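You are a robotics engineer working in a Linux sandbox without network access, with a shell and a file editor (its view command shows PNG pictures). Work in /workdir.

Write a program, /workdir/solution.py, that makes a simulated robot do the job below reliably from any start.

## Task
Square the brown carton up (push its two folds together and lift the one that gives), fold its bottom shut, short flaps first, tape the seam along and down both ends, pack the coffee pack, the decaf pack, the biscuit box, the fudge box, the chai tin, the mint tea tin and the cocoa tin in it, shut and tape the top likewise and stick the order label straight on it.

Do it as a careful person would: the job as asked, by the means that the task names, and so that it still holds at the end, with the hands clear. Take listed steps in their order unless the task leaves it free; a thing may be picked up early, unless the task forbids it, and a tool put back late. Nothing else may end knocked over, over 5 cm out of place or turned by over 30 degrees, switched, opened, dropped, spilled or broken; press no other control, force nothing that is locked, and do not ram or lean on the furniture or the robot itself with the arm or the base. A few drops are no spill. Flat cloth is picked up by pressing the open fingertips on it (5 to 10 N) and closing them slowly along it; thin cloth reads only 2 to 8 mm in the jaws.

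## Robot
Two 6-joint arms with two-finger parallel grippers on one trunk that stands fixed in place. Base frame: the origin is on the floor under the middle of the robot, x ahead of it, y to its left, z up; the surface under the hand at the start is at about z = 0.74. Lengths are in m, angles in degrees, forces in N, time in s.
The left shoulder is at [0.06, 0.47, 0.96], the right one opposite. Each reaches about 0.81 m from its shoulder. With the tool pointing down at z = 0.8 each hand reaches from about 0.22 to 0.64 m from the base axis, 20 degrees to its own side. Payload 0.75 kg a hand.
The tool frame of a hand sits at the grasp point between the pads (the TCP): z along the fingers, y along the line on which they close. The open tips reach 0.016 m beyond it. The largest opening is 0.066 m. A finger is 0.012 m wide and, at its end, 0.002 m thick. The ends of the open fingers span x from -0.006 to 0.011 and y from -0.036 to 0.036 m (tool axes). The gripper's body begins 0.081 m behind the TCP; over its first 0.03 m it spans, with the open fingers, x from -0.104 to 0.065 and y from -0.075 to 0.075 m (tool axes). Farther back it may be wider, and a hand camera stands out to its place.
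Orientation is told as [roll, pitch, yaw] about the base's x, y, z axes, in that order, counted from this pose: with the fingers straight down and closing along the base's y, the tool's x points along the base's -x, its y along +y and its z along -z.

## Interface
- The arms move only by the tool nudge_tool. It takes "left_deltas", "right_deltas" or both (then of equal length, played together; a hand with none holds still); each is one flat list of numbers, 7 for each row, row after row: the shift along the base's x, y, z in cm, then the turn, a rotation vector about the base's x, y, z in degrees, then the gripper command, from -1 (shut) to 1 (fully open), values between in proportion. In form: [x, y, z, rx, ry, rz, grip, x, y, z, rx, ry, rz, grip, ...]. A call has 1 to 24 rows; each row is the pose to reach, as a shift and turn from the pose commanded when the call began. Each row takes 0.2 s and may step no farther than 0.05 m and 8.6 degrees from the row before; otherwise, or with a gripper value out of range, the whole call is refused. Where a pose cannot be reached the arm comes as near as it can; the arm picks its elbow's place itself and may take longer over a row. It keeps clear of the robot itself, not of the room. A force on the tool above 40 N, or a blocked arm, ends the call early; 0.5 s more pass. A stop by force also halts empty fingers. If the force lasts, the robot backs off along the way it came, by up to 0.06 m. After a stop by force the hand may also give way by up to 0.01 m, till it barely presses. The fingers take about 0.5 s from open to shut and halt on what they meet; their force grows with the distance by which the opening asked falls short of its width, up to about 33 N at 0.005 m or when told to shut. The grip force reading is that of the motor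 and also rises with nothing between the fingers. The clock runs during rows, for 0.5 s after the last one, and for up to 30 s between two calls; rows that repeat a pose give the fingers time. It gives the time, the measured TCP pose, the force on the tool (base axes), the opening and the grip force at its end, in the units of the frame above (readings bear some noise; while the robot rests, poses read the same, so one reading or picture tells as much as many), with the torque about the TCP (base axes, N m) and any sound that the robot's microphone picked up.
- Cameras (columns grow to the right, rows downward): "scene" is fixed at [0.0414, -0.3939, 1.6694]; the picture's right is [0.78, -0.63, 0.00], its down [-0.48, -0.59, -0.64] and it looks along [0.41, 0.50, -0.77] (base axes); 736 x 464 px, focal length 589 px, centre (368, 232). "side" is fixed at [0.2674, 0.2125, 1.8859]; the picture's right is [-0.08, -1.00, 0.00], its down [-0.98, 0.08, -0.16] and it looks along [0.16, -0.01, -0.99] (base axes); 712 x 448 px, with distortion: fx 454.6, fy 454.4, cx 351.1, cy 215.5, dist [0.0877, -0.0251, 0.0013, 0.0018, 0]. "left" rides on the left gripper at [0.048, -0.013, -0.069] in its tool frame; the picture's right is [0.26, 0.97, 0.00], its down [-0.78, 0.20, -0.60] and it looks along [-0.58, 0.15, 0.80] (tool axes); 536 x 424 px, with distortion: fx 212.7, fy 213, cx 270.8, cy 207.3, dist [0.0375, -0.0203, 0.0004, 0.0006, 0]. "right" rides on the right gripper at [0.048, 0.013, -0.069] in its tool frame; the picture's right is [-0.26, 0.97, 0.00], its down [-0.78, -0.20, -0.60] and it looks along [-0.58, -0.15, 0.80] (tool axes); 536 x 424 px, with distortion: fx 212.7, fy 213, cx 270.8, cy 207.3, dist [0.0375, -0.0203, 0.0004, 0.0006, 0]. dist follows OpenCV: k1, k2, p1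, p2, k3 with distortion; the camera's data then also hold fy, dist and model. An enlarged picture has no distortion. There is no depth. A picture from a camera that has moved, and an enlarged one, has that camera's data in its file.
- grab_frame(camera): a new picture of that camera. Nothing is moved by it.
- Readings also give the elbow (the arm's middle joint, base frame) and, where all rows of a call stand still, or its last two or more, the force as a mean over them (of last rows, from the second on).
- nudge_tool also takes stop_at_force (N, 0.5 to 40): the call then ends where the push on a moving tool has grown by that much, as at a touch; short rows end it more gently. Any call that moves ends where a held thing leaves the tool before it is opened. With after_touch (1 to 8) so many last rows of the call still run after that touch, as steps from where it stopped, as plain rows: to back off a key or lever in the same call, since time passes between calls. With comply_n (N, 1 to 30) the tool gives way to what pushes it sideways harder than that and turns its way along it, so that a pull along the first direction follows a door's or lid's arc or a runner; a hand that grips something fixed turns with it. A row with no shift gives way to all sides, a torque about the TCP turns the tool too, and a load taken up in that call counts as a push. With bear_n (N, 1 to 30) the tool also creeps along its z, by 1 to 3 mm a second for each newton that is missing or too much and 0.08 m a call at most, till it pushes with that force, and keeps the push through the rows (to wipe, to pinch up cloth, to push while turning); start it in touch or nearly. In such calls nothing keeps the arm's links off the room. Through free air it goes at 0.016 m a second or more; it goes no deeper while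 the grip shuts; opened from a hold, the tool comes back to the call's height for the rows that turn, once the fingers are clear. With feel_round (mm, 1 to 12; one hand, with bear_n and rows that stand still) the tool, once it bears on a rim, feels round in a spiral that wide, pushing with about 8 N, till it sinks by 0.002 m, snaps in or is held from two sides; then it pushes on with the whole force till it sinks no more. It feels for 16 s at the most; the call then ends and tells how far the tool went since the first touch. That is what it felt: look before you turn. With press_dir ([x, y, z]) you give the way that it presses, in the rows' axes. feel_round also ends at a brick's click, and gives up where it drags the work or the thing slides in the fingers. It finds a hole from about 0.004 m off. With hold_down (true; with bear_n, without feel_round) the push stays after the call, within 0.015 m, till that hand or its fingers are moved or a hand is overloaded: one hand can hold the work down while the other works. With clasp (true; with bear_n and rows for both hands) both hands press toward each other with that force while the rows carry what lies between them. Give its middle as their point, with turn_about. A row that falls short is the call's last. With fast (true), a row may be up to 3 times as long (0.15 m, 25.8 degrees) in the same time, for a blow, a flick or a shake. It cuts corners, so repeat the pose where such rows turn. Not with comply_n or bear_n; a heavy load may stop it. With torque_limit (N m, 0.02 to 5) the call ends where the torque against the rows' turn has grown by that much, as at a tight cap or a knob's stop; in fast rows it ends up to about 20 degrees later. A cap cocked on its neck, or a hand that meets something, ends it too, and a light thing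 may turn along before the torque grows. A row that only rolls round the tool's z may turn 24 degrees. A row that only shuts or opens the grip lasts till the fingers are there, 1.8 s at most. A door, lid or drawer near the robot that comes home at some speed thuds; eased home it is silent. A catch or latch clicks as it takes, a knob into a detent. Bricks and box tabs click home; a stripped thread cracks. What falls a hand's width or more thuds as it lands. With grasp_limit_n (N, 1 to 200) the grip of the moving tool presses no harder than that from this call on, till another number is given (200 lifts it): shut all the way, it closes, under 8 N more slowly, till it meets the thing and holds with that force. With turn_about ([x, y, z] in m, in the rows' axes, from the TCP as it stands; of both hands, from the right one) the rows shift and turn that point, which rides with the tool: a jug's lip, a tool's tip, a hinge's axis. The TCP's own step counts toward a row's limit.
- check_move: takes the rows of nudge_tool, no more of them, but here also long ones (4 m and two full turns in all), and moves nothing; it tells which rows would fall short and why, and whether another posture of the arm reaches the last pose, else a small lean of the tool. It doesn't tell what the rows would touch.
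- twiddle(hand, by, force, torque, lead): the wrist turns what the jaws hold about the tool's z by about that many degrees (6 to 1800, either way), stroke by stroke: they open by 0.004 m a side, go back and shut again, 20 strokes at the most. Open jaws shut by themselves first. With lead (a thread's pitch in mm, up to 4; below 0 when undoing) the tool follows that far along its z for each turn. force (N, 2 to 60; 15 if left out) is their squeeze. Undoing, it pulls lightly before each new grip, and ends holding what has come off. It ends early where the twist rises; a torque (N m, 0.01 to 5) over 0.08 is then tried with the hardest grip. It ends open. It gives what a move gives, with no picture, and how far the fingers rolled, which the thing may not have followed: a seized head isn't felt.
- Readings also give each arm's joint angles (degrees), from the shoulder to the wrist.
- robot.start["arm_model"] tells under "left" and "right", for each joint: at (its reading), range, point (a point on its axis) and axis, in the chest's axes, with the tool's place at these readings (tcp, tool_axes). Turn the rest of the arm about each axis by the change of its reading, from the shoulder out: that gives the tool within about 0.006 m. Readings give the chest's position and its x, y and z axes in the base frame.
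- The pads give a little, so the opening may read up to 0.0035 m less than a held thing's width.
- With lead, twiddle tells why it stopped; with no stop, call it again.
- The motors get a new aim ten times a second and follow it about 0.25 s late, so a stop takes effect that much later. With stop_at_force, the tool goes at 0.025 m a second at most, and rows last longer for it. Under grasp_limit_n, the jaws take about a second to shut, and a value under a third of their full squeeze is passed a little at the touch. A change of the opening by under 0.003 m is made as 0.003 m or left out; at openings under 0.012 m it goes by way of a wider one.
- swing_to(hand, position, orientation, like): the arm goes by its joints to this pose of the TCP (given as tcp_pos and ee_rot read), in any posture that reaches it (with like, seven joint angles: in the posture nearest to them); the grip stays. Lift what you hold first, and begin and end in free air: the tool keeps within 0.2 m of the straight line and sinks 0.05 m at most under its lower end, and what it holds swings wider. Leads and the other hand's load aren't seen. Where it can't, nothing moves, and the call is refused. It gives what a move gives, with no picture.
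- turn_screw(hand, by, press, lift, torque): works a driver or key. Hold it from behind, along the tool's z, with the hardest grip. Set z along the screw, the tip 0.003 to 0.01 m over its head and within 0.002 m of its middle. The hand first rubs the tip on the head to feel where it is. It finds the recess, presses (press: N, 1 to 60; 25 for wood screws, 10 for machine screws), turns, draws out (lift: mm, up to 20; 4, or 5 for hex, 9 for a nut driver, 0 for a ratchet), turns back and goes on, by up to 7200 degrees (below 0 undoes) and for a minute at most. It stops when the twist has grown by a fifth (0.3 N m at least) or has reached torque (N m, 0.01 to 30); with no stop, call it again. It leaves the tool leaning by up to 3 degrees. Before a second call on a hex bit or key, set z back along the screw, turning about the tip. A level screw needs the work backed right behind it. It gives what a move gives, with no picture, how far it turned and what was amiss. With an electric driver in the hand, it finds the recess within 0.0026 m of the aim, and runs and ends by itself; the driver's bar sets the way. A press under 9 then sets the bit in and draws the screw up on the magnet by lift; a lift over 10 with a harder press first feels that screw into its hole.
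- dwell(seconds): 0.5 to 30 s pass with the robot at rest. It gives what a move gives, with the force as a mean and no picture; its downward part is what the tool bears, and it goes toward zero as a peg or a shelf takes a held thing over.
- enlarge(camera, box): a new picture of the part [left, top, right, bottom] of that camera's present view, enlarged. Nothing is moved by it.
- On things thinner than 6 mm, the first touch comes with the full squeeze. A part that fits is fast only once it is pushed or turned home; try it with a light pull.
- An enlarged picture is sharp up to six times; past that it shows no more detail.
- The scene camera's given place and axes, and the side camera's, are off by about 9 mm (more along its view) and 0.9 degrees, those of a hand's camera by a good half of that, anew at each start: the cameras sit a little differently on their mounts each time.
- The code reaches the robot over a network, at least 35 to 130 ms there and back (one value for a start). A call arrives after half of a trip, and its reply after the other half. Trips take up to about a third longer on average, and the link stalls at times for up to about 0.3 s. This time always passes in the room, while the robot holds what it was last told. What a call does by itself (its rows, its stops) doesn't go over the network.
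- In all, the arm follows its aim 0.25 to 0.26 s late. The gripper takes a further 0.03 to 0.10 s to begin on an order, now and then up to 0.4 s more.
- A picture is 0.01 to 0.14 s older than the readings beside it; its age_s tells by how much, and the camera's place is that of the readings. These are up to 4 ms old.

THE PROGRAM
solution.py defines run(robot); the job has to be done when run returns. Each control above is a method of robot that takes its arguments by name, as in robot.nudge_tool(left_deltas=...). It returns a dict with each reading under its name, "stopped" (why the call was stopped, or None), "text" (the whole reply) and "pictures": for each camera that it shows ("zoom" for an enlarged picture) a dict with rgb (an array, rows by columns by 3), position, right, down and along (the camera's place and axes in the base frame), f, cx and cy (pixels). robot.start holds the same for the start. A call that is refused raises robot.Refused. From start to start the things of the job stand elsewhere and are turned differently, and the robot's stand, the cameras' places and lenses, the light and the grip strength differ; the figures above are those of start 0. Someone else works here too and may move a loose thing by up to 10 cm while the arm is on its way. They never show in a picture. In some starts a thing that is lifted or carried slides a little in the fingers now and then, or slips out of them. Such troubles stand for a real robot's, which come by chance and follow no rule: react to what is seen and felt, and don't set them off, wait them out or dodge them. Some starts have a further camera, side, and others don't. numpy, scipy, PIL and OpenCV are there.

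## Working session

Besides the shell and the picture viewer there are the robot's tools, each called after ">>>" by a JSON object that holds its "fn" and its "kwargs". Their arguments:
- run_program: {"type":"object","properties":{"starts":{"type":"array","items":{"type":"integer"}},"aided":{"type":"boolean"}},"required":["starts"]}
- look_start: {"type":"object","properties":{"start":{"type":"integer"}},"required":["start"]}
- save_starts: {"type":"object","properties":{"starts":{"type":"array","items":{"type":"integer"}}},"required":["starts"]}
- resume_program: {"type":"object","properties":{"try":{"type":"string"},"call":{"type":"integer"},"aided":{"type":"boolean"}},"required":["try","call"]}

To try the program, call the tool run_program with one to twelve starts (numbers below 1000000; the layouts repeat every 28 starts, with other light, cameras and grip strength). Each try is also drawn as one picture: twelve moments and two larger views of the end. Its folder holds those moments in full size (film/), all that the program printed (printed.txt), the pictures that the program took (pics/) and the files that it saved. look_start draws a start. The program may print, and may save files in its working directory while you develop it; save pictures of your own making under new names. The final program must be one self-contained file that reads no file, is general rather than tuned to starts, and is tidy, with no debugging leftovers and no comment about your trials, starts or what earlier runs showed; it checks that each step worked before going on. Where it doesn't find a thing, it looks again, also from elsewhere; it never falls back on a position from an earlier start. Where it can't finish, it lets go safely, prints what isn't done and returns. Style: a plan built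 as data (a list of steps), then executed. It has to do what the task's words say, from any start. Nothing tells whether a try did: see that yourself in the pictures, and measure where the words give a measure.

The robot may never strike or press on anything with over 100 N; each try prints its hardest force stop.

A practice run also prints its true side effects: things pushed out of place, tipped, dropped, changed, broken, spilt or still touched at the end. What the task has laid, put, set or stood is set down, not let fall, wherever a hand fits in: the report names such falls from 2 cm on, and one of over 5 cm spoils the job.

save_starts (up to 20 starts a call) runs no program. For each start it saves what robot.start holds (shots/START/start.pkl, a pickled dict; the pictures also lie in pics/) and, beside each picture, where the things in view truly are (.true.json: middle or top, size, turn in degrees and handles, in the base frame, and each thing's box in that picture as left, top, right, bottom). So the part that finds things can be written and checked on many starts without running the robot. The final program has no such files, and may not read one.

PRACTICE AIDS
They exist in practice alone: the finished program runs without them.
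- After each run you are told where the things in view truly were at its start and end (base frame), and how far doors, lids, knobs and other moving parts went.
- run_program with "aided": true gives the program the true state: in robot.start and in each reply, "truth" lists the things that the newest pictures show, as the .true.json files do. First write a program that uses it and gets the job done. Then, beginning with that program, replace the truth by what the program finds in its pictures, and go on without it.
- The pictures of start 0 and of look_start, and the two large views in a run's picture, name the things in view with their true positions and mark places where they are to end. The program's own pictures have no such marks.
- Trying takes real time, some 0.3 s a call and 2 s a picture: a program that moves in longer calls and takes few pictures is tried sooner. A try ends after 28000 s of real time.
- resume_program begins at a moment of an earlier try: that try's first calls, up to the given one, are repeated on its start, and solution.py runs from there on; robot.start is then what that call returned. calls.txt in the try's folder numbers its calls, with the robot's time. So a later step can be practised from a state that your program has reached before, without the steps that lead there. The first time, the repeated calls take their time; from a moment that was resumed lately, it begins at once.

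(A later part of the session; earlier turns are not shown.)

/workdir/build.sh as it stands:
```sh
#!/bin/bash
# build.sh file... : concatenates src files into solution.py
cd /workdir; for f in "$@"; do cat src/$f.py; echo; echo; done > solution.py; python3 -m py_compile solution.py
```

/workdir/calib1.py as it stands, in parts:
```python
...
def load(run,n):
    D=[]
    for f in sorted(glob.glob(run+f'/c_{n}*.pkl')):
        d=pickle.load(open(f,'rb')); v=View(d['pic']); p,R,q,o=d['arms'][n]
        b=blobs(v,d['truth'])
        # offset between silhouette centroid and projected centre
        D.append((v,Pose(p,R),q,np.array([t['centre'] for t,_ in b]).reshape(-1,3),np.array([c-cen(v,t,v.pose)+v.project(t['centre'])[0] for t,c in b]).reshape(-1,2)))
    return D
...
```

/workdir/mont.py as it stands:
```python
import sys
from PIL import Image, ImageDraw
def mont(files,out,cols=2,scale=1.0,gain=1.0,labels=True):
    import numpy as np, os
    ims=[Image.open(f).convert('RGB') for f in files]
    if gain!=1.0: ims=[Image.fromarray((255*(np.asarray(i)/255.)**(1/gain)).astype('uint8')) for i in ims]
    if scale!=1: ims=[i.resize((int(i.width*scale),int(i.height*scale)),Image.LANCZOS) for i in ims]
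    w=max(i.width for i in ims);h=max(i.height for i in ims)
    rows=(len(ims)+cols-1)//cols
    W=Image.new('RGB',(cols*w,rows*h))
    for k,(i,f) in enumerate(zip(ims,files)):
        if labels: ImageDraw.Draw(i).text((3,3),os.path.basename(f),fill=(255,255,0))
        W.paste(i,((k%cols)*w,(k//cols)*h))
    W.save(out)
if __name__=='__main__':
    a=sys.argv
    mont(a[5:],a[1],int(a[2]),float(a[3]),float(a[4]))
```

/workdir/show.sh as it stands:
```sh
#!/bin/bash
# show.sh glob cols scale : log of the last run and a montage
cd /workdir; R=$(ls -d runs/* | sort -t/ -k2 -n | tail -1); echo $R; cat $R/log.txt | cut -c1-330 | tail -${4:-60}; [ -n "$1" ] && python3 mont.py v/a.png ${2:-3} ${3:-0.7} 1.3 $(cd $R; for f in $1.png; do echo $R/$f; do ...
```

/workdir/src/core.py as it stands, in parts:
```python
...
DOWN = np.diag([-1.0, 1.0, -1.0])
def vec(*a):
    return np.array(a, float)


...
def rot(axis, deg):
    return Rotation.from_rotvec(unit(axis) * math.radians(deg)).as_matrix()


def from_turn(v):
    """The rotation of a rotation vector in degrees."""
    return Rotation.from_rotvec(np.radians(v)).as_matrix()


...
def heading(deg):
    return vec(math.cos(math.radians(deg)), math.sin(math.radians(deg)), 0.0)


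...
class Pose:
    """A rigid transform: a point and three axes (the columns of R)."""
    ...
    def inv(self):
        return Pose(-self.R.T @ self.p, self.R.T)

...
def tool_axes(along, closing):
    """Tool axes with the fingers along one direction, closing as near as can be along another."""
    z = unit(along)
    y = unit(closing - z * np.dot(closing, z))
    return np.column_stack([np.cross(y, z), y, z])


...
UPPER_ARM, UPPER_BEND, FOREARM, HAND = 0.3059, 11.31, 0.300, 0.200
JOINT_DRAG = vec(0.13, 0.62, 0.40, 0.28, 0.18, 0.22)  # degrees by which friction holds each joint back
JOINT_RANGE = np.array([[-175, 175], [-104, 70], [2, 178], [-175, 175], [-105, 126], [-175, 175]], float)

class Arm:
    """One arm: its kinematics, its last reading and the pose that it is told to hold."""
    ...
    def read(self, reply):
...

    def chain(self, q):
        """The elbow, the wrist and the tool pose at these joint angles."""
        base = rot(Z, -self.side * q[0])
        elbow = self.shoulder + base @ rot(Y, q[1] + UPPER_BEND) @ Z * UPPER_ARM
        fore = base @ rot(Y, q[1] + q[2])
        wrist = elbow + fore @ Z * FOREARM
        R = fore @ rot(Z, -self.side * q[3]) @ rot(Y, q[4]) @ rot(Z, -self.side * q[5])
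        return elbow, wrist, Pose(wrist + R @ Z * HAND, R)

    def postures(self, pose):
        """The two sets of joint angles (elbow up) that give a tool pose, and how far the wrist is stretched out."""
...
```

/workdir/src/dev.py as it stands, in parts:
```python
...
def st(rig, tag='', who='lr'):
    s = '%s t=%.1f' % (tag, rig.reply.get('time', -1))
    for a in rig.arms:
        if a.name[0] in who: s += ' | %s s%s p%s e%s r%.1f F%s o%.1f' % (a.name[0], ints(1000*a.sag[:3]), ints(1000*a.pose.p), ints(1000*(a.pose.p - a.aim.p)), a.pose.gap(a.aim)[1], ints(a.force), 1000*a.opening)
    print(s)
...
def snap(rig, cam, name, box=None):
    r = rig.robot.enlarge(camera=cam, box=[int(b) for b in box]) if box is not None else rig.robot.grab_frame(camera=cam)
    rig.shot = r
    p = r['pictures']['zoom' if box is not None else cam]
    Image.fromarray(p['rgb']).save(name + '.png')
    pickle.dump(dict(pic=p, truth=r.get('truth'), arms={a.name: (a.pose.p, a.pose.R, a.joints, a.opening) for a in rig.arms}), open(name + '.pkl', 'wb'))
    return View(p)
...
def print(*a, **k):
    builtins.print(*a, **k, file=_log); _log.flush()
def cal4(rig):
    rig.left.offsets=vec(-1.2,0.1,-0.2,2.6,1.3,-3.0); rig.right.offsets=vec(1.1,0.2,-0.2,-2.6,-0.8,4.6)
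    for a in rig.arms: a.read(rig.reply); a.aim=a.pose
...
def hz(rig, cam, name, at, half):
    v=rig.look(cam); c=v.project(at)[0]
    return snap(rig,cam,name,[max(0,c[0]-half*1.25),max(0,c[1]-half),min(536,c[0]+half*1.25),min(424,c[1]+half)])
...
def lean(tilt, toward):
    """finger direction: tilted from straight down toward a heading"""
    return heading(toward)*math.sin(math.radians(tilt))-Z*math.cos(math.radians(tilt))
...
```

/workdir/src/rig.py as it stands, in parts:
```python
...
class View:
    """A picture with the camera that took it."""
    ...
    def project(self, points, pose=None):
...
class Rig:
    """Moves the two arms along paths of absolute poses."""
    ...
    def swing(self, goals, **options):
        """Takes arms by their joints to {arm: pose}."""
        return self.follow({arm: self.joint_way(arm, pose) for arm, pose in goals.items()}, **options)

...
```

View /workdir/v/a.png

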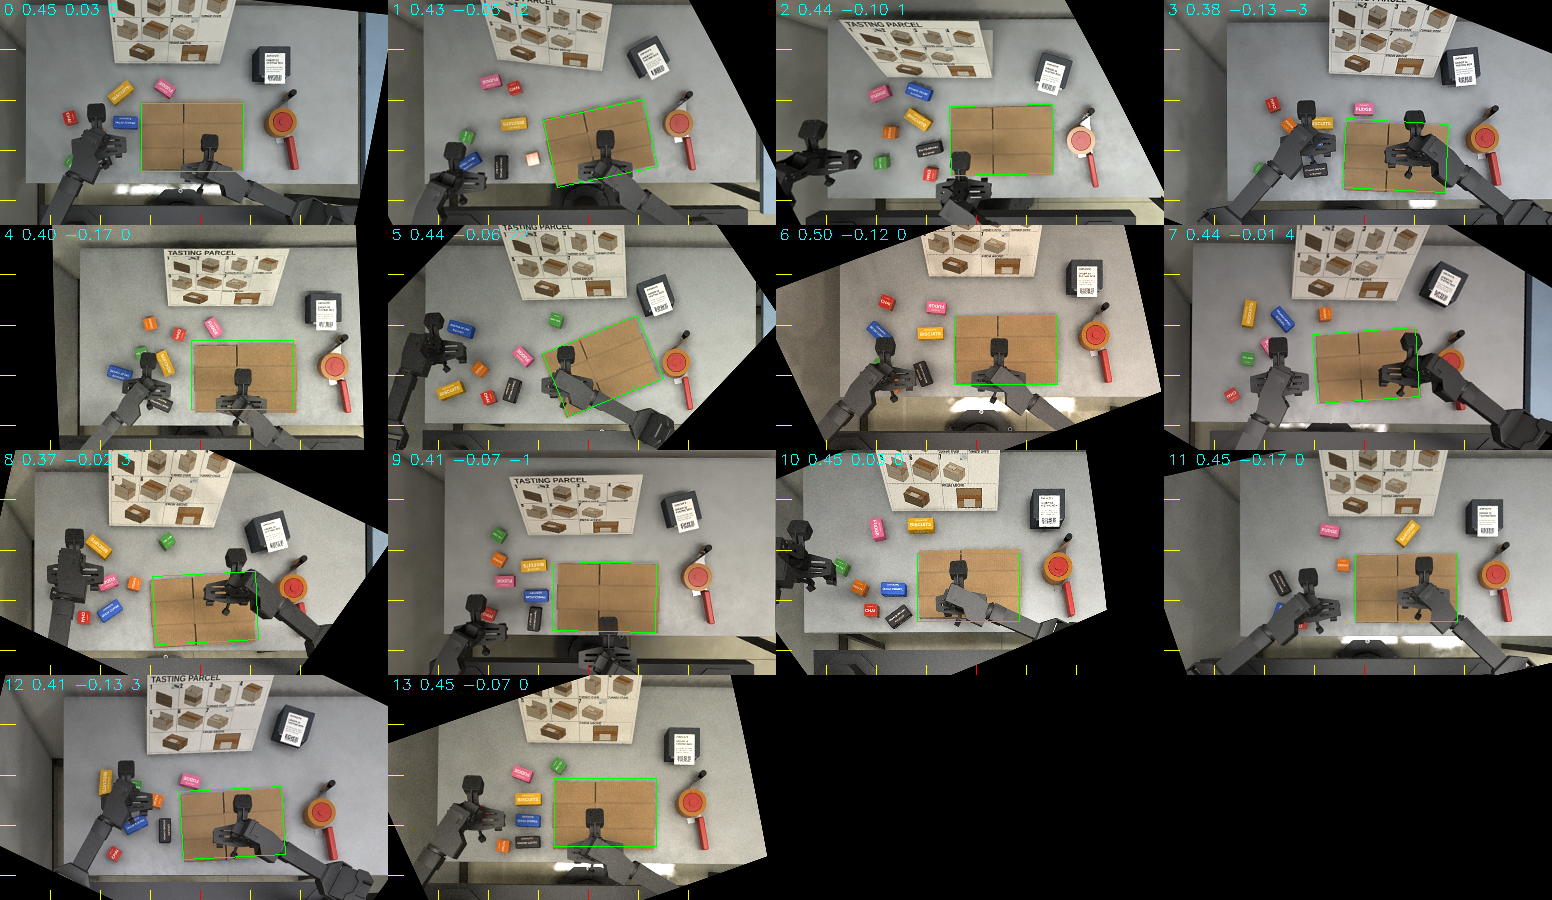

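```bash
cd /workdir; cat > src/exp.py <<'EOF'
def run(robot):
    rig = Rig(robot); L, R = rig.arms; cal4(rig)
    G=Pose(vec(0.414,-0.526,0.769),rot(Z,10))
    rig.swing({R:Pose(G@vec(0.02,0.0,0.15),rot(Y,-30)@DOWN)}); st(rig,'','r')
    snap(rig,'right','a0'); hz(rig,'right','a1',G@vec(0.12,-0.03,0),60)
    rig.swing({R:Pose(G@vec(0.10,-0.12,0.06),tool_axes(lean(50,90),-X))}); st(rig,'','r')
    snap(rig,'right','a2'); hz(rig,'right','a3',G@vec(0.12,-0.04,0),70)
    rig.swing({R:Pose(G@vec(0.10,-0.02,0.08),rot(Y,-30)@DOWN)}); st(rig,'','r')
    snap(rig,'right','a4'); hz(rig,'right','a5',G@vec(0.12,-0.03,0),70)
EOF
./build.sh core rig dev exp
```

```text
(no output)
```

>>> {"fn": "run_program", "kwargs": {"starts": [4], "aided": true}}

```text
start 4: the program ran to its end; ended at 14 s after 12 calls; force stops 0; side effects: none; picture: runs/023_start4/film.png
truly, at the start (base frame, m): brown carton middle [0.4, -0.085, 0.742], turned -90.0 degrees; coffee pack middle [0.304, 0.172, 0.757], turned -114.0 degrees; brown carton inside top [0.355, -0.085, 0.828], turned -90.0 degrees; decaf pack middle [0.42, 0.333, 0.757], turned 74.0 degrees; biscuit box middle [0.461, 0.151, 0.755], turned 24.0 degrees; fudge box middle [0.603, -0.041, 0.754], turned -148.0 degrees; chai tin middle [0.575, 0.096, 0.758], turned 164.0 degrees; mint tea tin middle [0.5, 0.245, 0.758], turned 106.0 degrees; cocoa tin middle [0.618, 0.211, 0.758], turned 14.0 degrees; order label middle [0.645, -0.47, 0.815], turned -90.0 degrees; brown carton left bottom flap middle [0.31, -0.05, 0.749], turned to 0.0 degrees (shut 90.0, open 0.0); brown carton front bottom flap middle [0.306, -0.085, 0.742], turned to 0.0 degrees (shut 90.0, open 0.0); brown carton left wall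 middle [0.4, -0.05, 0.749], turned to 2.0 degrees (shut 90.0, open 0.0); brown carton back bottom flap middle [0.306, -0.255, 0.752], turned to 0.0 degrees (shut 90.0, open 0.0); brown carton back wall middle [0.4, -0.255, 0.752], turned to 178.0 degrees (shut 90.0, open 0.0); brown carton left top flap middle [0.49, -0.05, 0.749], turned to 0.0 degrees (shut 90.0, open 0.0)
truly, at the end (base frame, m): brown carton middle [0.4, -0.085, 0.742], turned -90.0 degrees; coffee pack middle [0.304, 0.172, 0.757], turned -114.0 degrees; brown carton inside top [0.355, -0.085, 0.828], turned -90.0 degrees; decaf pack middle [0.42, 0.333, 0.757], turned 74.0 degrees; biscuit box middle [0.461, 0.151, 0.755], turned 24.0 degrees; fudge box middle [0.603, -0.041, 0.754], turned -148.0 degrees; chai tin middle [0.575, 0.096, 0.758], turned 164.0 degrees; mint tea tin middle [0.5, 0.245, 0.758], turned 106.0 degrees; cocoa tin middle [0.618, 0.211, 0.758], turned 14.0 degrees; order label middle [0.645, -0.47, 0.815], turned -90.0 degrees; red tape gun middle [0.414, -0.526, 0.769], turned 10.0 degrees; label feeder middle [0.671, -0.47, 0.777], turned -90.0 degrees; brown carton right top flap middle [0.49, -0.29, 0.745], turned to -0.0 degrees (shut 90.0, open 0.0); brown carton right wall middle [0.4, -0.29, 0.745], turned to 2.0 degrees (shut 90.0, open 0.0); brown carton back top flap middle [0.494, -0.255, 0.752], turned to 0.0 degrees (shut 90.0, open 0.0); brown carton back wall middle [0.4, -0.255, 0.752], turned to 178.0 degrees (shut 90.0, open 0.0)
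truly, parts that move: brown carton left bottom flap turns from 90 (shut) to 0 (open) degrees: 0 at the start, 0 to 0 on the way, 0 at the end; brown carton front bottom flap turns from 90 (shut) to 0 (open) degrees: 0 at the start, 0 to 0 on the way, 0 at the end; brown carton left wall turns from 90 (shut) to 0 (open) degrees: 2 at the start, 2 to 2 on the way, 2 at the end; brown carton back bottom flap turns from 90 (shut) to 0 (open) degrees: 0 at the start, 0 to 0 on the way, 0 at the end; brown carton back wall turns from 90 (shut) to 0 (open) degrees: 178 at the start, 178 to 178 on the way, 178 at the end; brown carton left top flap turns from 90 (shut) to 0 (open) degrees: 0 at the start, 0 to 0 on the way, 0 at the end; brown carton right wall turns from 90 (shut) to 0 (open) degrees: 2 at the start, 2 to 2 on the way, 2 at the end; brown carton right top flap turns from 90 (shut) to 0 (open) degrees: -0 at the start, -0 to -0 on the way, -0 at the end
```

```bash
cd /workdir; ./show.sh 'a?' 3 0.9
```

```text
runs/023_start4
 t=3.4 | r s(3,-2,-1) p(430,-521,920) e(-4,2,1) r1.3 F(7,-1,-1) o66.0
 t=8.4 | r s(3,-1,1) p(533,-628,826) e(-1,-1,-3) r1.4 F(-10,7,2) o66.0
 t=13.4 | r s(4,-1,1) p(515,-528,849) e(-1,1,0) r0.8 F(7,-2,-4) o66.0
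```

View /workdir/v/a.png

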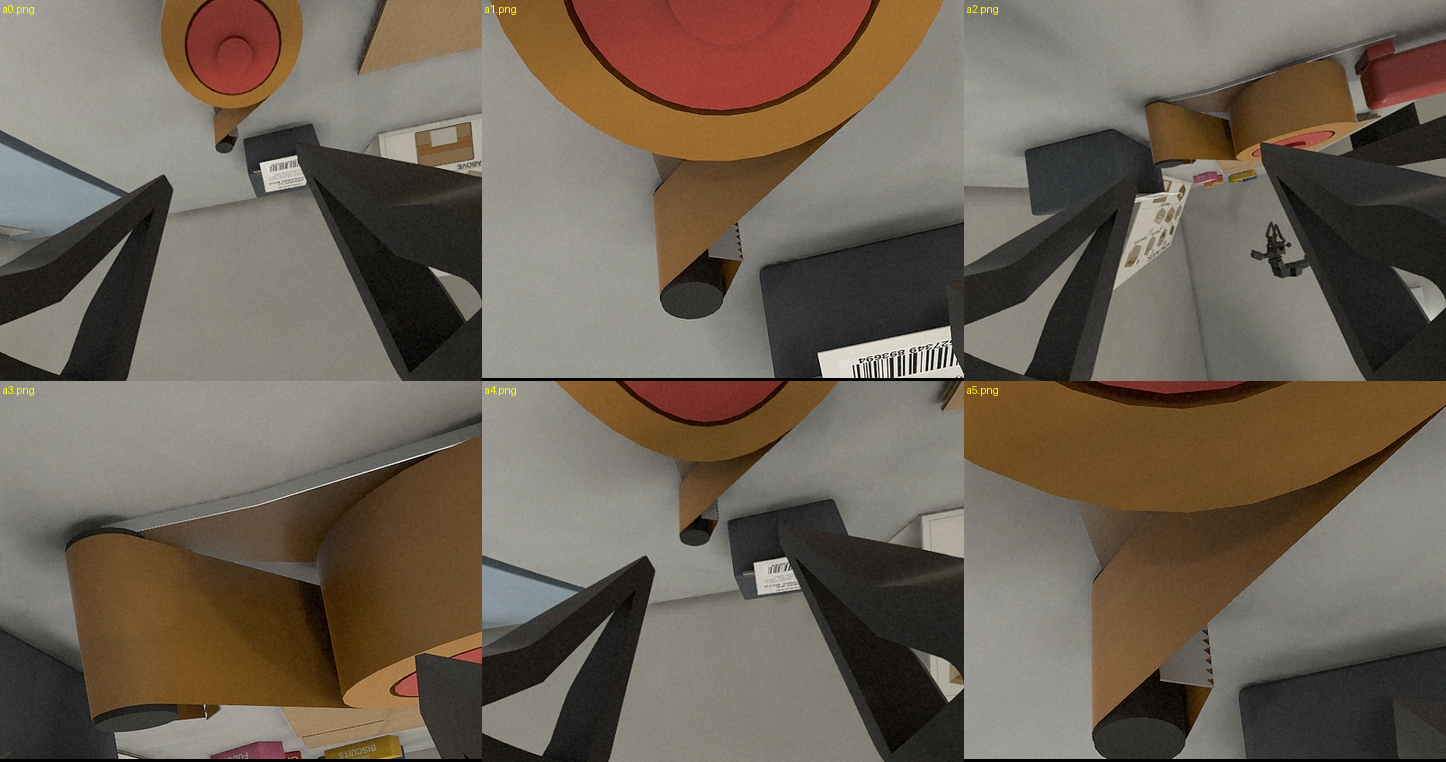

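```bash
cd /workdir; python3 - <<'EOF'
s=open('src/core.py').read()
s=s.replace('''JOINT_RANGE =''','''# the corners of the hand's rail, its two cameras and its motor, in tool axes
HAND_HULL = np.array([[x, y, z] for x in (-0.02, 0.02) for y in (-0.075, -0.04, 0.04, 0.075) for z in (-0.081, -0.111)]
                     + [[0.065, y, z] for y in (-0.025, 0.025) for z in (-0.06, -0.095)]
                     + [[x, y, z] for x in (-0.104, -0.065) for y in (-0.025, 0.025) for z in (-0.095, -0.145)]
                     + [[x, y, z] for x in (-0.035, 0.035) for y in (-0.035, 0.035) for z in (-0.14, -0.19, -0.235)])
BEAM_FRONT, BEAM_TOP = 0.16, 0.85  # the beam that carries the arms
JOINT_RANGE =''')
s=s.replace('''    def chain(self''','''    def slack(self, pose):
        """How many degrees (or thrice as many millimetres) the arm has to spare at this pose; below 0 it can't take it."""
        (q, _), span = self.postures(pose)
        hull = pose @ HAND_HULL
        beam = np.maximum(hull[:, 0] - BEAM_FRONT, hull[:, 2] - BEAM_TOP).min()
        return min((q - JOINT_RANGE[:, 0]).min(), (JOINT_RANGE[:, 1] - q).min(), q[4] - 8,
                   (UPPER_ARM + FOREARM - 0.008 - span) / 0.003, beam / 0.003)

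    def chain(self''')
open('src/core.py','w').write(s)
EOF
cat > t4.py <<'EOF'
from tools import *
st=pickle.load(open('shots/4/start.pkl','rb')); L,R=Arm('left',st),Arm('right',st)
def gun(p,a,phi):
    u=a*math.cos(math.radians(phi))-Z*math.sin(math.radians(phi)); v=a*math.sin(math.radians(phi))+Z*math.cos(math.radians(phi))
    return Pose(p,np.column_stack([u,v,np.cross(u,v)]))
for ln in (25,0):
  T=Pose(vec(-0.187,0.0335,-0.006),rot(Y,-ln)@DOWN)
  for hd in (-30,0,20,45,70,90):
    print('lean',ln,'heading',hd)
    for cx in (0.40,0.46):
      row=[]
      for cy in (-0.2,-0.1,0.0,0.1):
        out=[]
        for top in (0.932,0.85):
            a=heading(hd); c=vec(cx,cy,top)
            way=[(0.136,-0.04,70),(0.136,0.012,70),(0,0.012,45),(-0.136,0.012,35),(-0.136,-0.045,35),(-0.136,-0.045,60)]
            out.append(min(R.slack(gun(c+a*s+Z*z,a,ph)@T) for s,z,ph in way))
        row.append('%4d/%4d'%tuple(out))
      print('   x',cx,*row)
EOF
python3 t4.py
```

```text
lean 25 heading -30
   x 0.4   11/  12   12/  11    4/   1   -4/  -4
   x 0.46    0/  12   10/  12   11/   5   -4/   1
lean 25 heading 0
   x 0.4   11/   5    4/  12   -2/   9   -8/  -1
   x 0.46    3/   8    2/   0   -4/   4  -22/ -13
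lean 25 heading 20
   x 0.4   12/   3    5/  10   -9/   0  -29/ -20
   x 0.46    0/   8  -10/  -1  -25/ -16  -43/ -35
lean 25 heading 45
   x 0.4   -3/   6  -16/  -7  -33/ -25  -54/ -46
   x 0.46  -20/ -11  -32/ -24  -48/ -41  -68/ -60
lean 25 heading 70
   x 0.4  -17/  -8  -33/ -25  -53/ -45  -75/ -68
   x 0.46  -33/ -25  -49/ -41  -67/ -60  -88/ -82
lean 25 heading 90
   x 0.4  -28/ -16  -42/ -34  -64/ -56  -88/ -81
   x 0.46  -39/ -31  -57/ -49  -77/ -70 -100/ -94
lean 0 heading -30
   x 0.4   11/   3   -4/  -4   10/   3   10/   3
   x 0.46   -1/  -2    5/   3   -4/  -4    8/   5
lean 0 heading 0
   x 0.4    9/   5   21/   5   13/   5   -2/   3
   x 0.46   17/   5   12/   5    0/   5  -17/ -12
lean 0 heading 20
   x 0.4   17/   5    7/   5   -8/  -2  -27/ -21
   x 0.46   -1/   4  -10/  -5  -24/ -19  -42/ -37
lean 0 heading 45
   x 0.4   -5/   1  -18/ -12  -35/ -30  -56/ -51
   x 0.46  -22/ -17  -35/ -30  -51/ -46  -71/ -66
lean 0 heading 70
   x 0.4  -23/ -13  -36/ -31  -56/ -52  -79/ -75
   x 0.46  -36/ -31  -52/ -47  -71/ -67  -93/ -89
lean 0 heading 90
   x 0.4  -40/ -30  -45/ -40  -68/ -63  -92/ -88
   x 0.46  -50/ -46  -60/ -55  -81/ -77 -105/-101
```

```bash
cd /workdir; cat calib1.py | cut -c1-220; ls runs/005_start4 | head -8; ls runs/005_start4/*.pkl | wc -l; python3 mont.py v/a.png 5 0.55 1.2 runs/005_start4/c_left_0[0-4].png runs/005_start4/c_right_0[0-4].png runs/005_start3/c_left_0[5-9].png runs/005_start3/c_right_0[5-9].png
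```

```text
from tools import *
HUE={'biscuit box':(41,5,.62),'cocoa tin':(23,6,.62),'fudge box':(340,8,.35),'chai tin':(4,7,.5),'mint tea tin':(112,20,.3),'decaf pack':(223,12,.45)}
def blobs(v,truth):
    hsv=cv2.cvtColor(v.rgb.astype('float32')/255,cv2.COLOR_RGB2HSV); out=[]
    for t in truth:
        if t['name'] in HUE:
            h,dh,s=HUE[t['name']]
            m=((abs(wrap(hsv[...,0]-h))<dh)&(hsv[...,1]>s)&(hsv[...,2]>0.15)).astype('uint8')
            m=cv2.morphologyEx(m,cv2.MORPH_CLOSE,np.ones((5,5)))
            n,lab,stt,cen=cv2.connectedComponentsWithStats(m)
            px=v.project(corners(t)); hull=cv2.convexHull(px.astype('float32')); A=cv2.contourArea(hull); c=px.mean(0)
            for k in range(1,n):
                if norm(cen[k]-c)<45 and stt[k,4]>0.3*A:
                    H=cv2.convexHull(np.argwhere(lab==k)[:,::-1].astype('float32')); M=cv2.moments(H)
                    if 0.7*A<M['m00']<1.3*A and stt[k,0]>0 and stt[k,1]>0 and stt[k,0]+stt[k,2]<536 and stt[k,1]+stt[k,3]<424: out.append((t,np.array([M['m10'],M['m01']])/M['m00']+0.5))
    return out
def cen(v,t,P):
    M=cv2.moments(cv2.convexHull(v.project(corners(t),P).astype('float32')*16)); return np.array([M['m10'],M['m01']])/M['m00']/16
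def load(run,n):
    D=[]
    for f in sorted(glob.glob(run+f'/c_{n}*.pkl')):
        d=pickle.load(open(f,'rb')); v=View(d['pic']); p,R,q,o=d['arms'][n]
        b=blobs(v,d['truth'])
        # offset between silhouette centroid and projected centre
        D.append((v,Pose(p,R),q,np.array([t['centre'] for t,_ in b]).reshape(-1,3),np.array([c-cen(v,t,v.pose)+v.project(t['centre'])[0] for t,c in b]).reshape(-1,2)))
    return D
def axes(arm,q):
    s=-arm.side; base=rot(Z,s*q[0]); e,w,P=arm.chain(q); fore=base@rot(Y,q[1]+q[2]); F2=fore@rot(Z,s*q[3])
    return [s*Z,base@Y,base@Y,s*fore@Z,F2@Y,s*P.R[:,2]],[arm.shoulder,arm.shoulder,e,w,w,w],e,w,P
def grav(arm,q):
    A,O,e,w,P=axes(arm,q)
    ms=[(0.9,(arm.shoulder+e)/2+0.3*(e-arm.shoulder),1),(0.7,(e+w)/2,2),(0.8,P@vec(-0.012,0,-0.11),5)]
    return np.array([sum(np.dot(A[j],np.cross(c-O[j],-9.8*m*Z)) for m,c,k in ms if k>=j) for j in range(6)])
if __name__=='__main__':
  for run in ('runs/005_start4','runs/005_start3'):
    s=pickle.load(open('shots/4/start.pkl','rb'))
    for n in ('left','right'):
        arm=Arm(n,s); D=[d for d in load(run,n) if len(d[3])]
        G=[grav(arm,d[2]) for d in D]
        def res(x,mode):
            r=[]
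            for (v,P,q,pts,px),g in zip(D,G):
                dq=x[:6].copy()
                if mode>=1: dq+=x[12:18]*g
                if mode>=2: dq+=x[18:24]*np.tanh(g/0.05)
                C=arm.chain(q+dq)[2]@arm.chain(q)[2].inv()@v.pose@Pose(x[6:9]/1000,from_turn(x[9:12]))
                r.append((v.project(pts,C)-px).ravel())
            return np.r_[np.concatenate(r),x*0.1]
        for mode in (0,1,2):
            so=least_squares(res,np.zeros(24),args=(mode,),loss='soft_l1',max_nfev=15)
            x=so.x; r=so.fun[:-24]
            print(run[-6:],n,mode,len(r),'med %.2f p90 %.2f'%(np.median(abs(r)),np.percentile(abs(r),90)),'off',np.round(x[:6],1),'cam',np.round(x[6:12],1),'flex',np.round(x[12:18],1) if mode else '','lash',np.round(x[18
c_left_00.pkl
c_left_00.png
c_left_01.pkl
c_left_01.png
c_left_02.pkl
c_left_02.png
c_left_03.pkl
c_left_03.png
72
```

View /workdir/v/a.png

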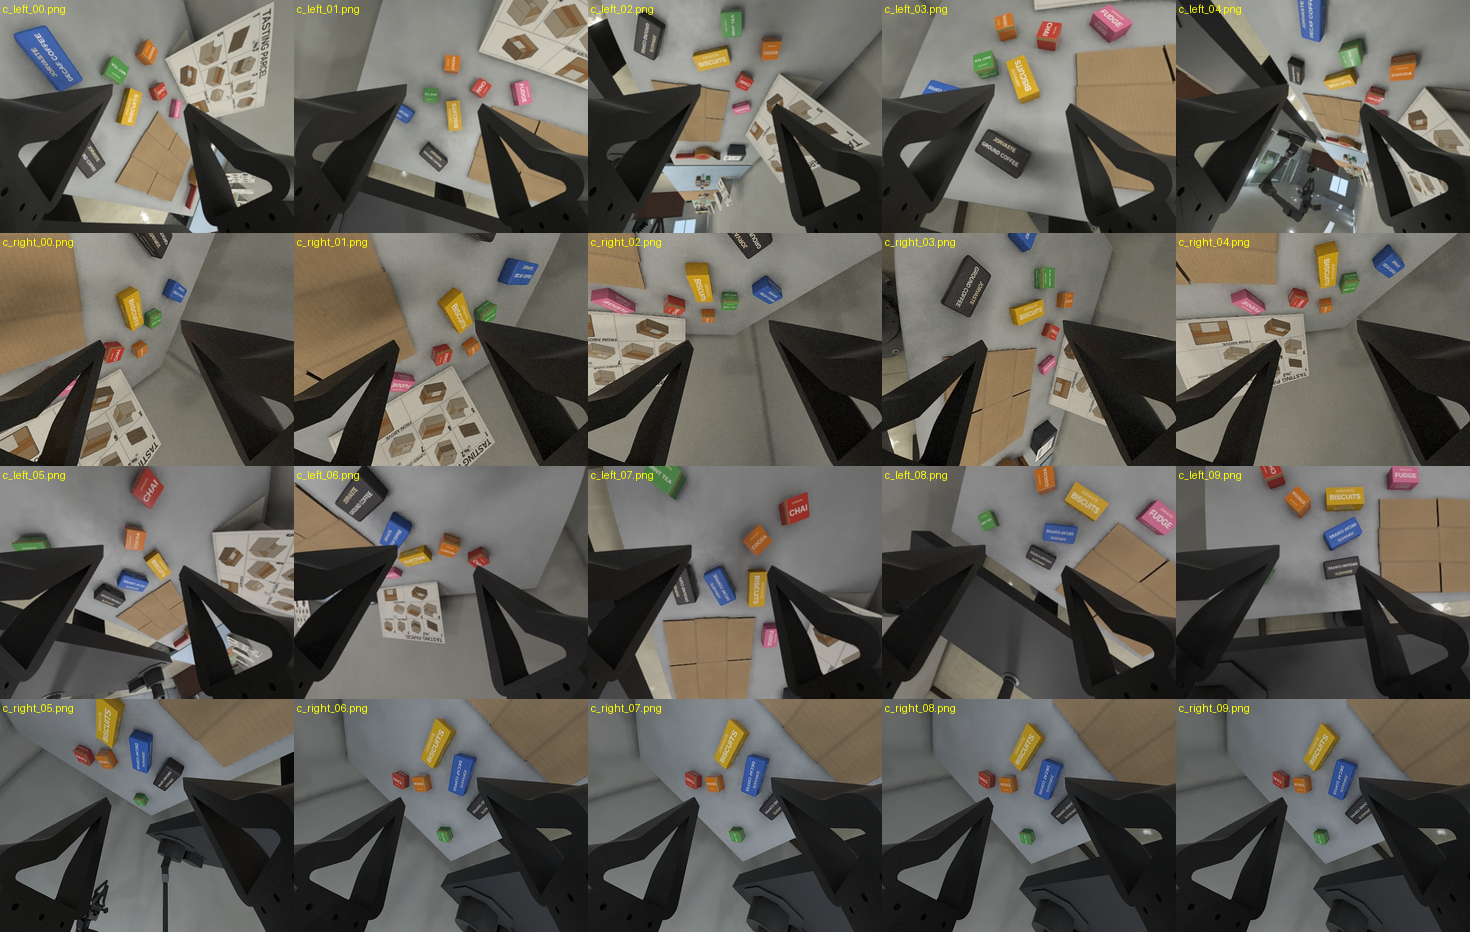

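```bash
cd /workdir; cat > t5.py <<'EOF'
from tools import *
st=pickle.load(open('shots/4/start.pkl','rb')); rng=np.random.default_rng(0)
def lean(t,h): return heading(h)*math.sin(math.radians(t))-Z*math.cos(math.radians(t))
def att(x,y,z,rx,ry,rz): return Pose(vec(x,y,z),rot(X,rx)@rot(Y,ry)@rot(Z,rz)@DOWN)
LM=np.array([[.33,.2,.76],[.45,.18,.76],[.6,.1,.76],[.4,.33,.76],[.52,.3,.76],[.6,.25,.76],[.44,-.42,.79],[.69,-.37,.815],[.3,.13,.75],[.57,.13,.75],[.3,-.28,.75],[.57,-.28,.75]])
Wt=np.r_[np.ones(8),np.ones(4)*.5]
for n in ('left','right'):
    arm=Arm(n,st); v=View(st['pictures'][n]); cam=arm.told.inv()@v.pose
    g=cv2.cvtColor(v.rgb,cv2.COLOR_RGB2GRAY)
    def tool(q,x): return arm.chain(q+np.r_[x[:5],0])[2]@Pose(x[5:8]/1000,from_turn(x[8:11]))
    def J(q):
        P0=tool(q,np.zeros(11))@cam; px=v.project(LM,P0); c=P0.inv()@LM
        ok=(c[:,2]>.05)&(px[:,0]>25)&(px[:,0]<510)&(px[:,1]>20)&((px[:,1]<150)|((abs(px[:,0]-(270-arm.side*0))<35+(px[:,1]-150)*.2)&(px[:,1]<380)))
        return np.array([((v.project(LM,tool(q,np.eye(11)[i]*.01)@cam)-px)*(ok*Wt)[:,None]).ravel()/.01 for i in range(11)]).T,ok.sum()
    work=[]
    while len(work)<40:
        P=att(rng.uniform(.3,.65),arm.side*rng.uniform(-.1,.45),rng.uniform(.76,.95),-arm.side*rng.uniform(-10,80),rng.uniform(-45,10),rng.uniform(-90,90))
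        if arm.slack(P)>0:
            q=arm.postures(P)[0][0]; work.append(np.array([(tool(q,np.eye(11)[i]*.01).p-arm.chain(q)[2].p)*1e5 for i in range(11)]).T)
    Wk=np.vstack(work); C=[]
    while len(C)<1500:
        par=(round(rng.uniform(.26,.54),2),round(arm.side*rng.uniform(.0,.5),2),round(rng.uniform(.9,1.12),2),-arm.side*5*rng.integers(-4,11),5*rng.integers(-6,5),15*rng.integers(-6,7))
        P=att(*par)
        if arm.slack(P)>8 and (P@HAND_HULL)[:,0].max()<.62:
            q=arm.postures(P)[0][0]
            if abs(q[3])<75 and abs(q[5])<140:
                j,k=J(q)
                if k>=5: C.append((par,q,j.T@j/.7**2,k))
    H=np.diag(1/np.array([2,1,1,3,2,4,4,4,2,2,4.])**2); sel=[]
    for it in range(8):
        b=min(range(len(C)),key=lambda i:np.trace(Wk@np.linalg.solve(H+C[i][2],Wk.T)))
        c=C.pop(b); H=H+c[2]; sel.append(c); C=[d for d in C if np.abs(d[1]-c[1]).max()>30]
        print(n,tuple(float(a) for a in c[0]),c[1].round(),c[3],'rms mm %.2f'%math.sqrt(np.trace(Wk@np.linalg.solve(H,Wk.T))/40))
EOF
python3 t5.py
```

```text
left (0.43, 0.22, 0.9, -50.0, 20.0, 0.0) [ 14.  30.  94.  53.  78. -18.] 7 rms mm 8.39
left (0.4, 0.12, 0.94, 15.0, -30.0, 60.0) [ 59.  25.  85. -35.  70. 127.] 6 rms mm 2.40
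left (0.44, 0.16, 0.9, -0.0, -10.0, -90.0) [ 42.  26.  85.  -8.  62. -45.] 6 rms mm 1.07
left (0.36, 0.3, 0.9, -40.0, -20.0, -15.0) [ 12.  -5. 142.  74.  33. -57.] 7 rms mm 0.81
left (0.46, 0.13, 1.11, -50.0, -30.0, 90.0) [ 35.   1.  96.  30.  32. 121.] 9 rms mm 0.71
left (0.36, 0.39, 0.91, -40.0, -5.0, 90.0) [-10.   0. 131.  48.  61.  54.] 5 rms mm 0.64
left (0.43, 0.21, 0.92, -40.0, -10.0, 15.0) [ 22.  11. 114.  53.  41.   3.] 6 rms mm 0.59
left (0.3, 0.24, 0.92, -20.0, -30.0, -90.0) [ 51. -14. 142. -32.  22.  -7.] 8 rms mm 0.55
right (0.45, -0.03, 0.92, 40.0, 5.0, 30.0) [ 37.  37.  71.  42.  57. -13.] 6 rms mm 9.19
right (0.35, -0.0, 0.99, 5.0, -25.0, 30.0) [ 66.  29.  65. -22.  72.  41.] 5 rms mm 3.88
right (0.3, -0.41, 0.94, 25.0, -20.0, 90.0) [  -6.  -29.  147.   35.   49. -113.] 9 rms mm 1.92
right (0.49, -0.41, 0.91, 45.0, -10.0, 0.0) [-11.  20. 105.  52.  65. -35.] 6 rms mm 1.19
right (0.47, -0.44, 0.92, 35.0, 5.0, 90.0) [ -11.   22.   95.   34.   79. -114.] 9 rms mm 0.85
right (0.45, -0.25, 1.0, 45.0, -25.0, -90.0) [ 17.  -2. 118.  58.  36.  77.] 6 rms mm 0.74
right (0.41, -0.34, 0.9, 30.0, -30.0, 30.0) [ 10.  -3. 139.  70.  21. -74.] 5 rms mm 0.66
right (0.51, -0.01, 0.95, 35.0, -30.0, 75.0) [ 46.  33.  73.  -2.  29. -18.] 6 rms mm 0.60
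```

```bash
cd /workdir; cat > src/exp.py <<'EOF'
SURVEY = [((0.36, 0.39, 0.91, -40, -5, 90), (0.51, -0.01, 0.95, 35, -30, 75)),
          ((0.46, 0.13, 1.11, -50, -30, 90), (0.47, -0.44, 0.92, 35, 5, 90)),
          ((0.40, 0.12, 0.94, 15, -30, 60), (0.30, -0.41, 0.94, 25, -20, 90)),
          ((0.43, 0.22, 0.90, -50, 20, 0), (0.49, -0.41, 0.91, 45, -10, 0)),
          ((0.44, 0.16, 0.90, 0, -10, -90), (0.45, -0.25, 1.00, 45, -25, -90)),
          ((0.30, 0.24, 0.92, -20, -30, -90), (0.33, -0.36, 1.03, 0, -15, 0)),
          ((0.36, 0.32, 0.90, -40, -20, -15), (0.45, -0.03, 0.92, 40, 5, 30)),
          ((0.36, 0.35, 1.03, 0, -10, 0), (0.35, -0.02, 0.99, 5, -25, 30))]
def attitude(x, y, z, rx, ry, rz):
    return Pose(vec(x, y, z), rot(X, rx) @ rot(Y, ry) @ rot(Z, rz) @ DOWN)
def run(robot):
    rig = Rig(robot); L, R = rig.arms; D=[]
    for k,pair in enumerate(SURVEY):
        rig.swing({a:attitude(*p) for a,p in zip(rig.arms,pair)},hold=1,speed=0.24,spin=42)
        for cam in ('left','right')+(('scene',) if k in (1,5) else ()):
            r=robot.grab_frame(camera=cam); D.append((cam,r))
    pickle.dump((robot.start,D),open('survey.pkl','wb'))
    print(rig.reply['time'])
EOF
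./build.sh core rig dev exp
```

```text
(no output)
```

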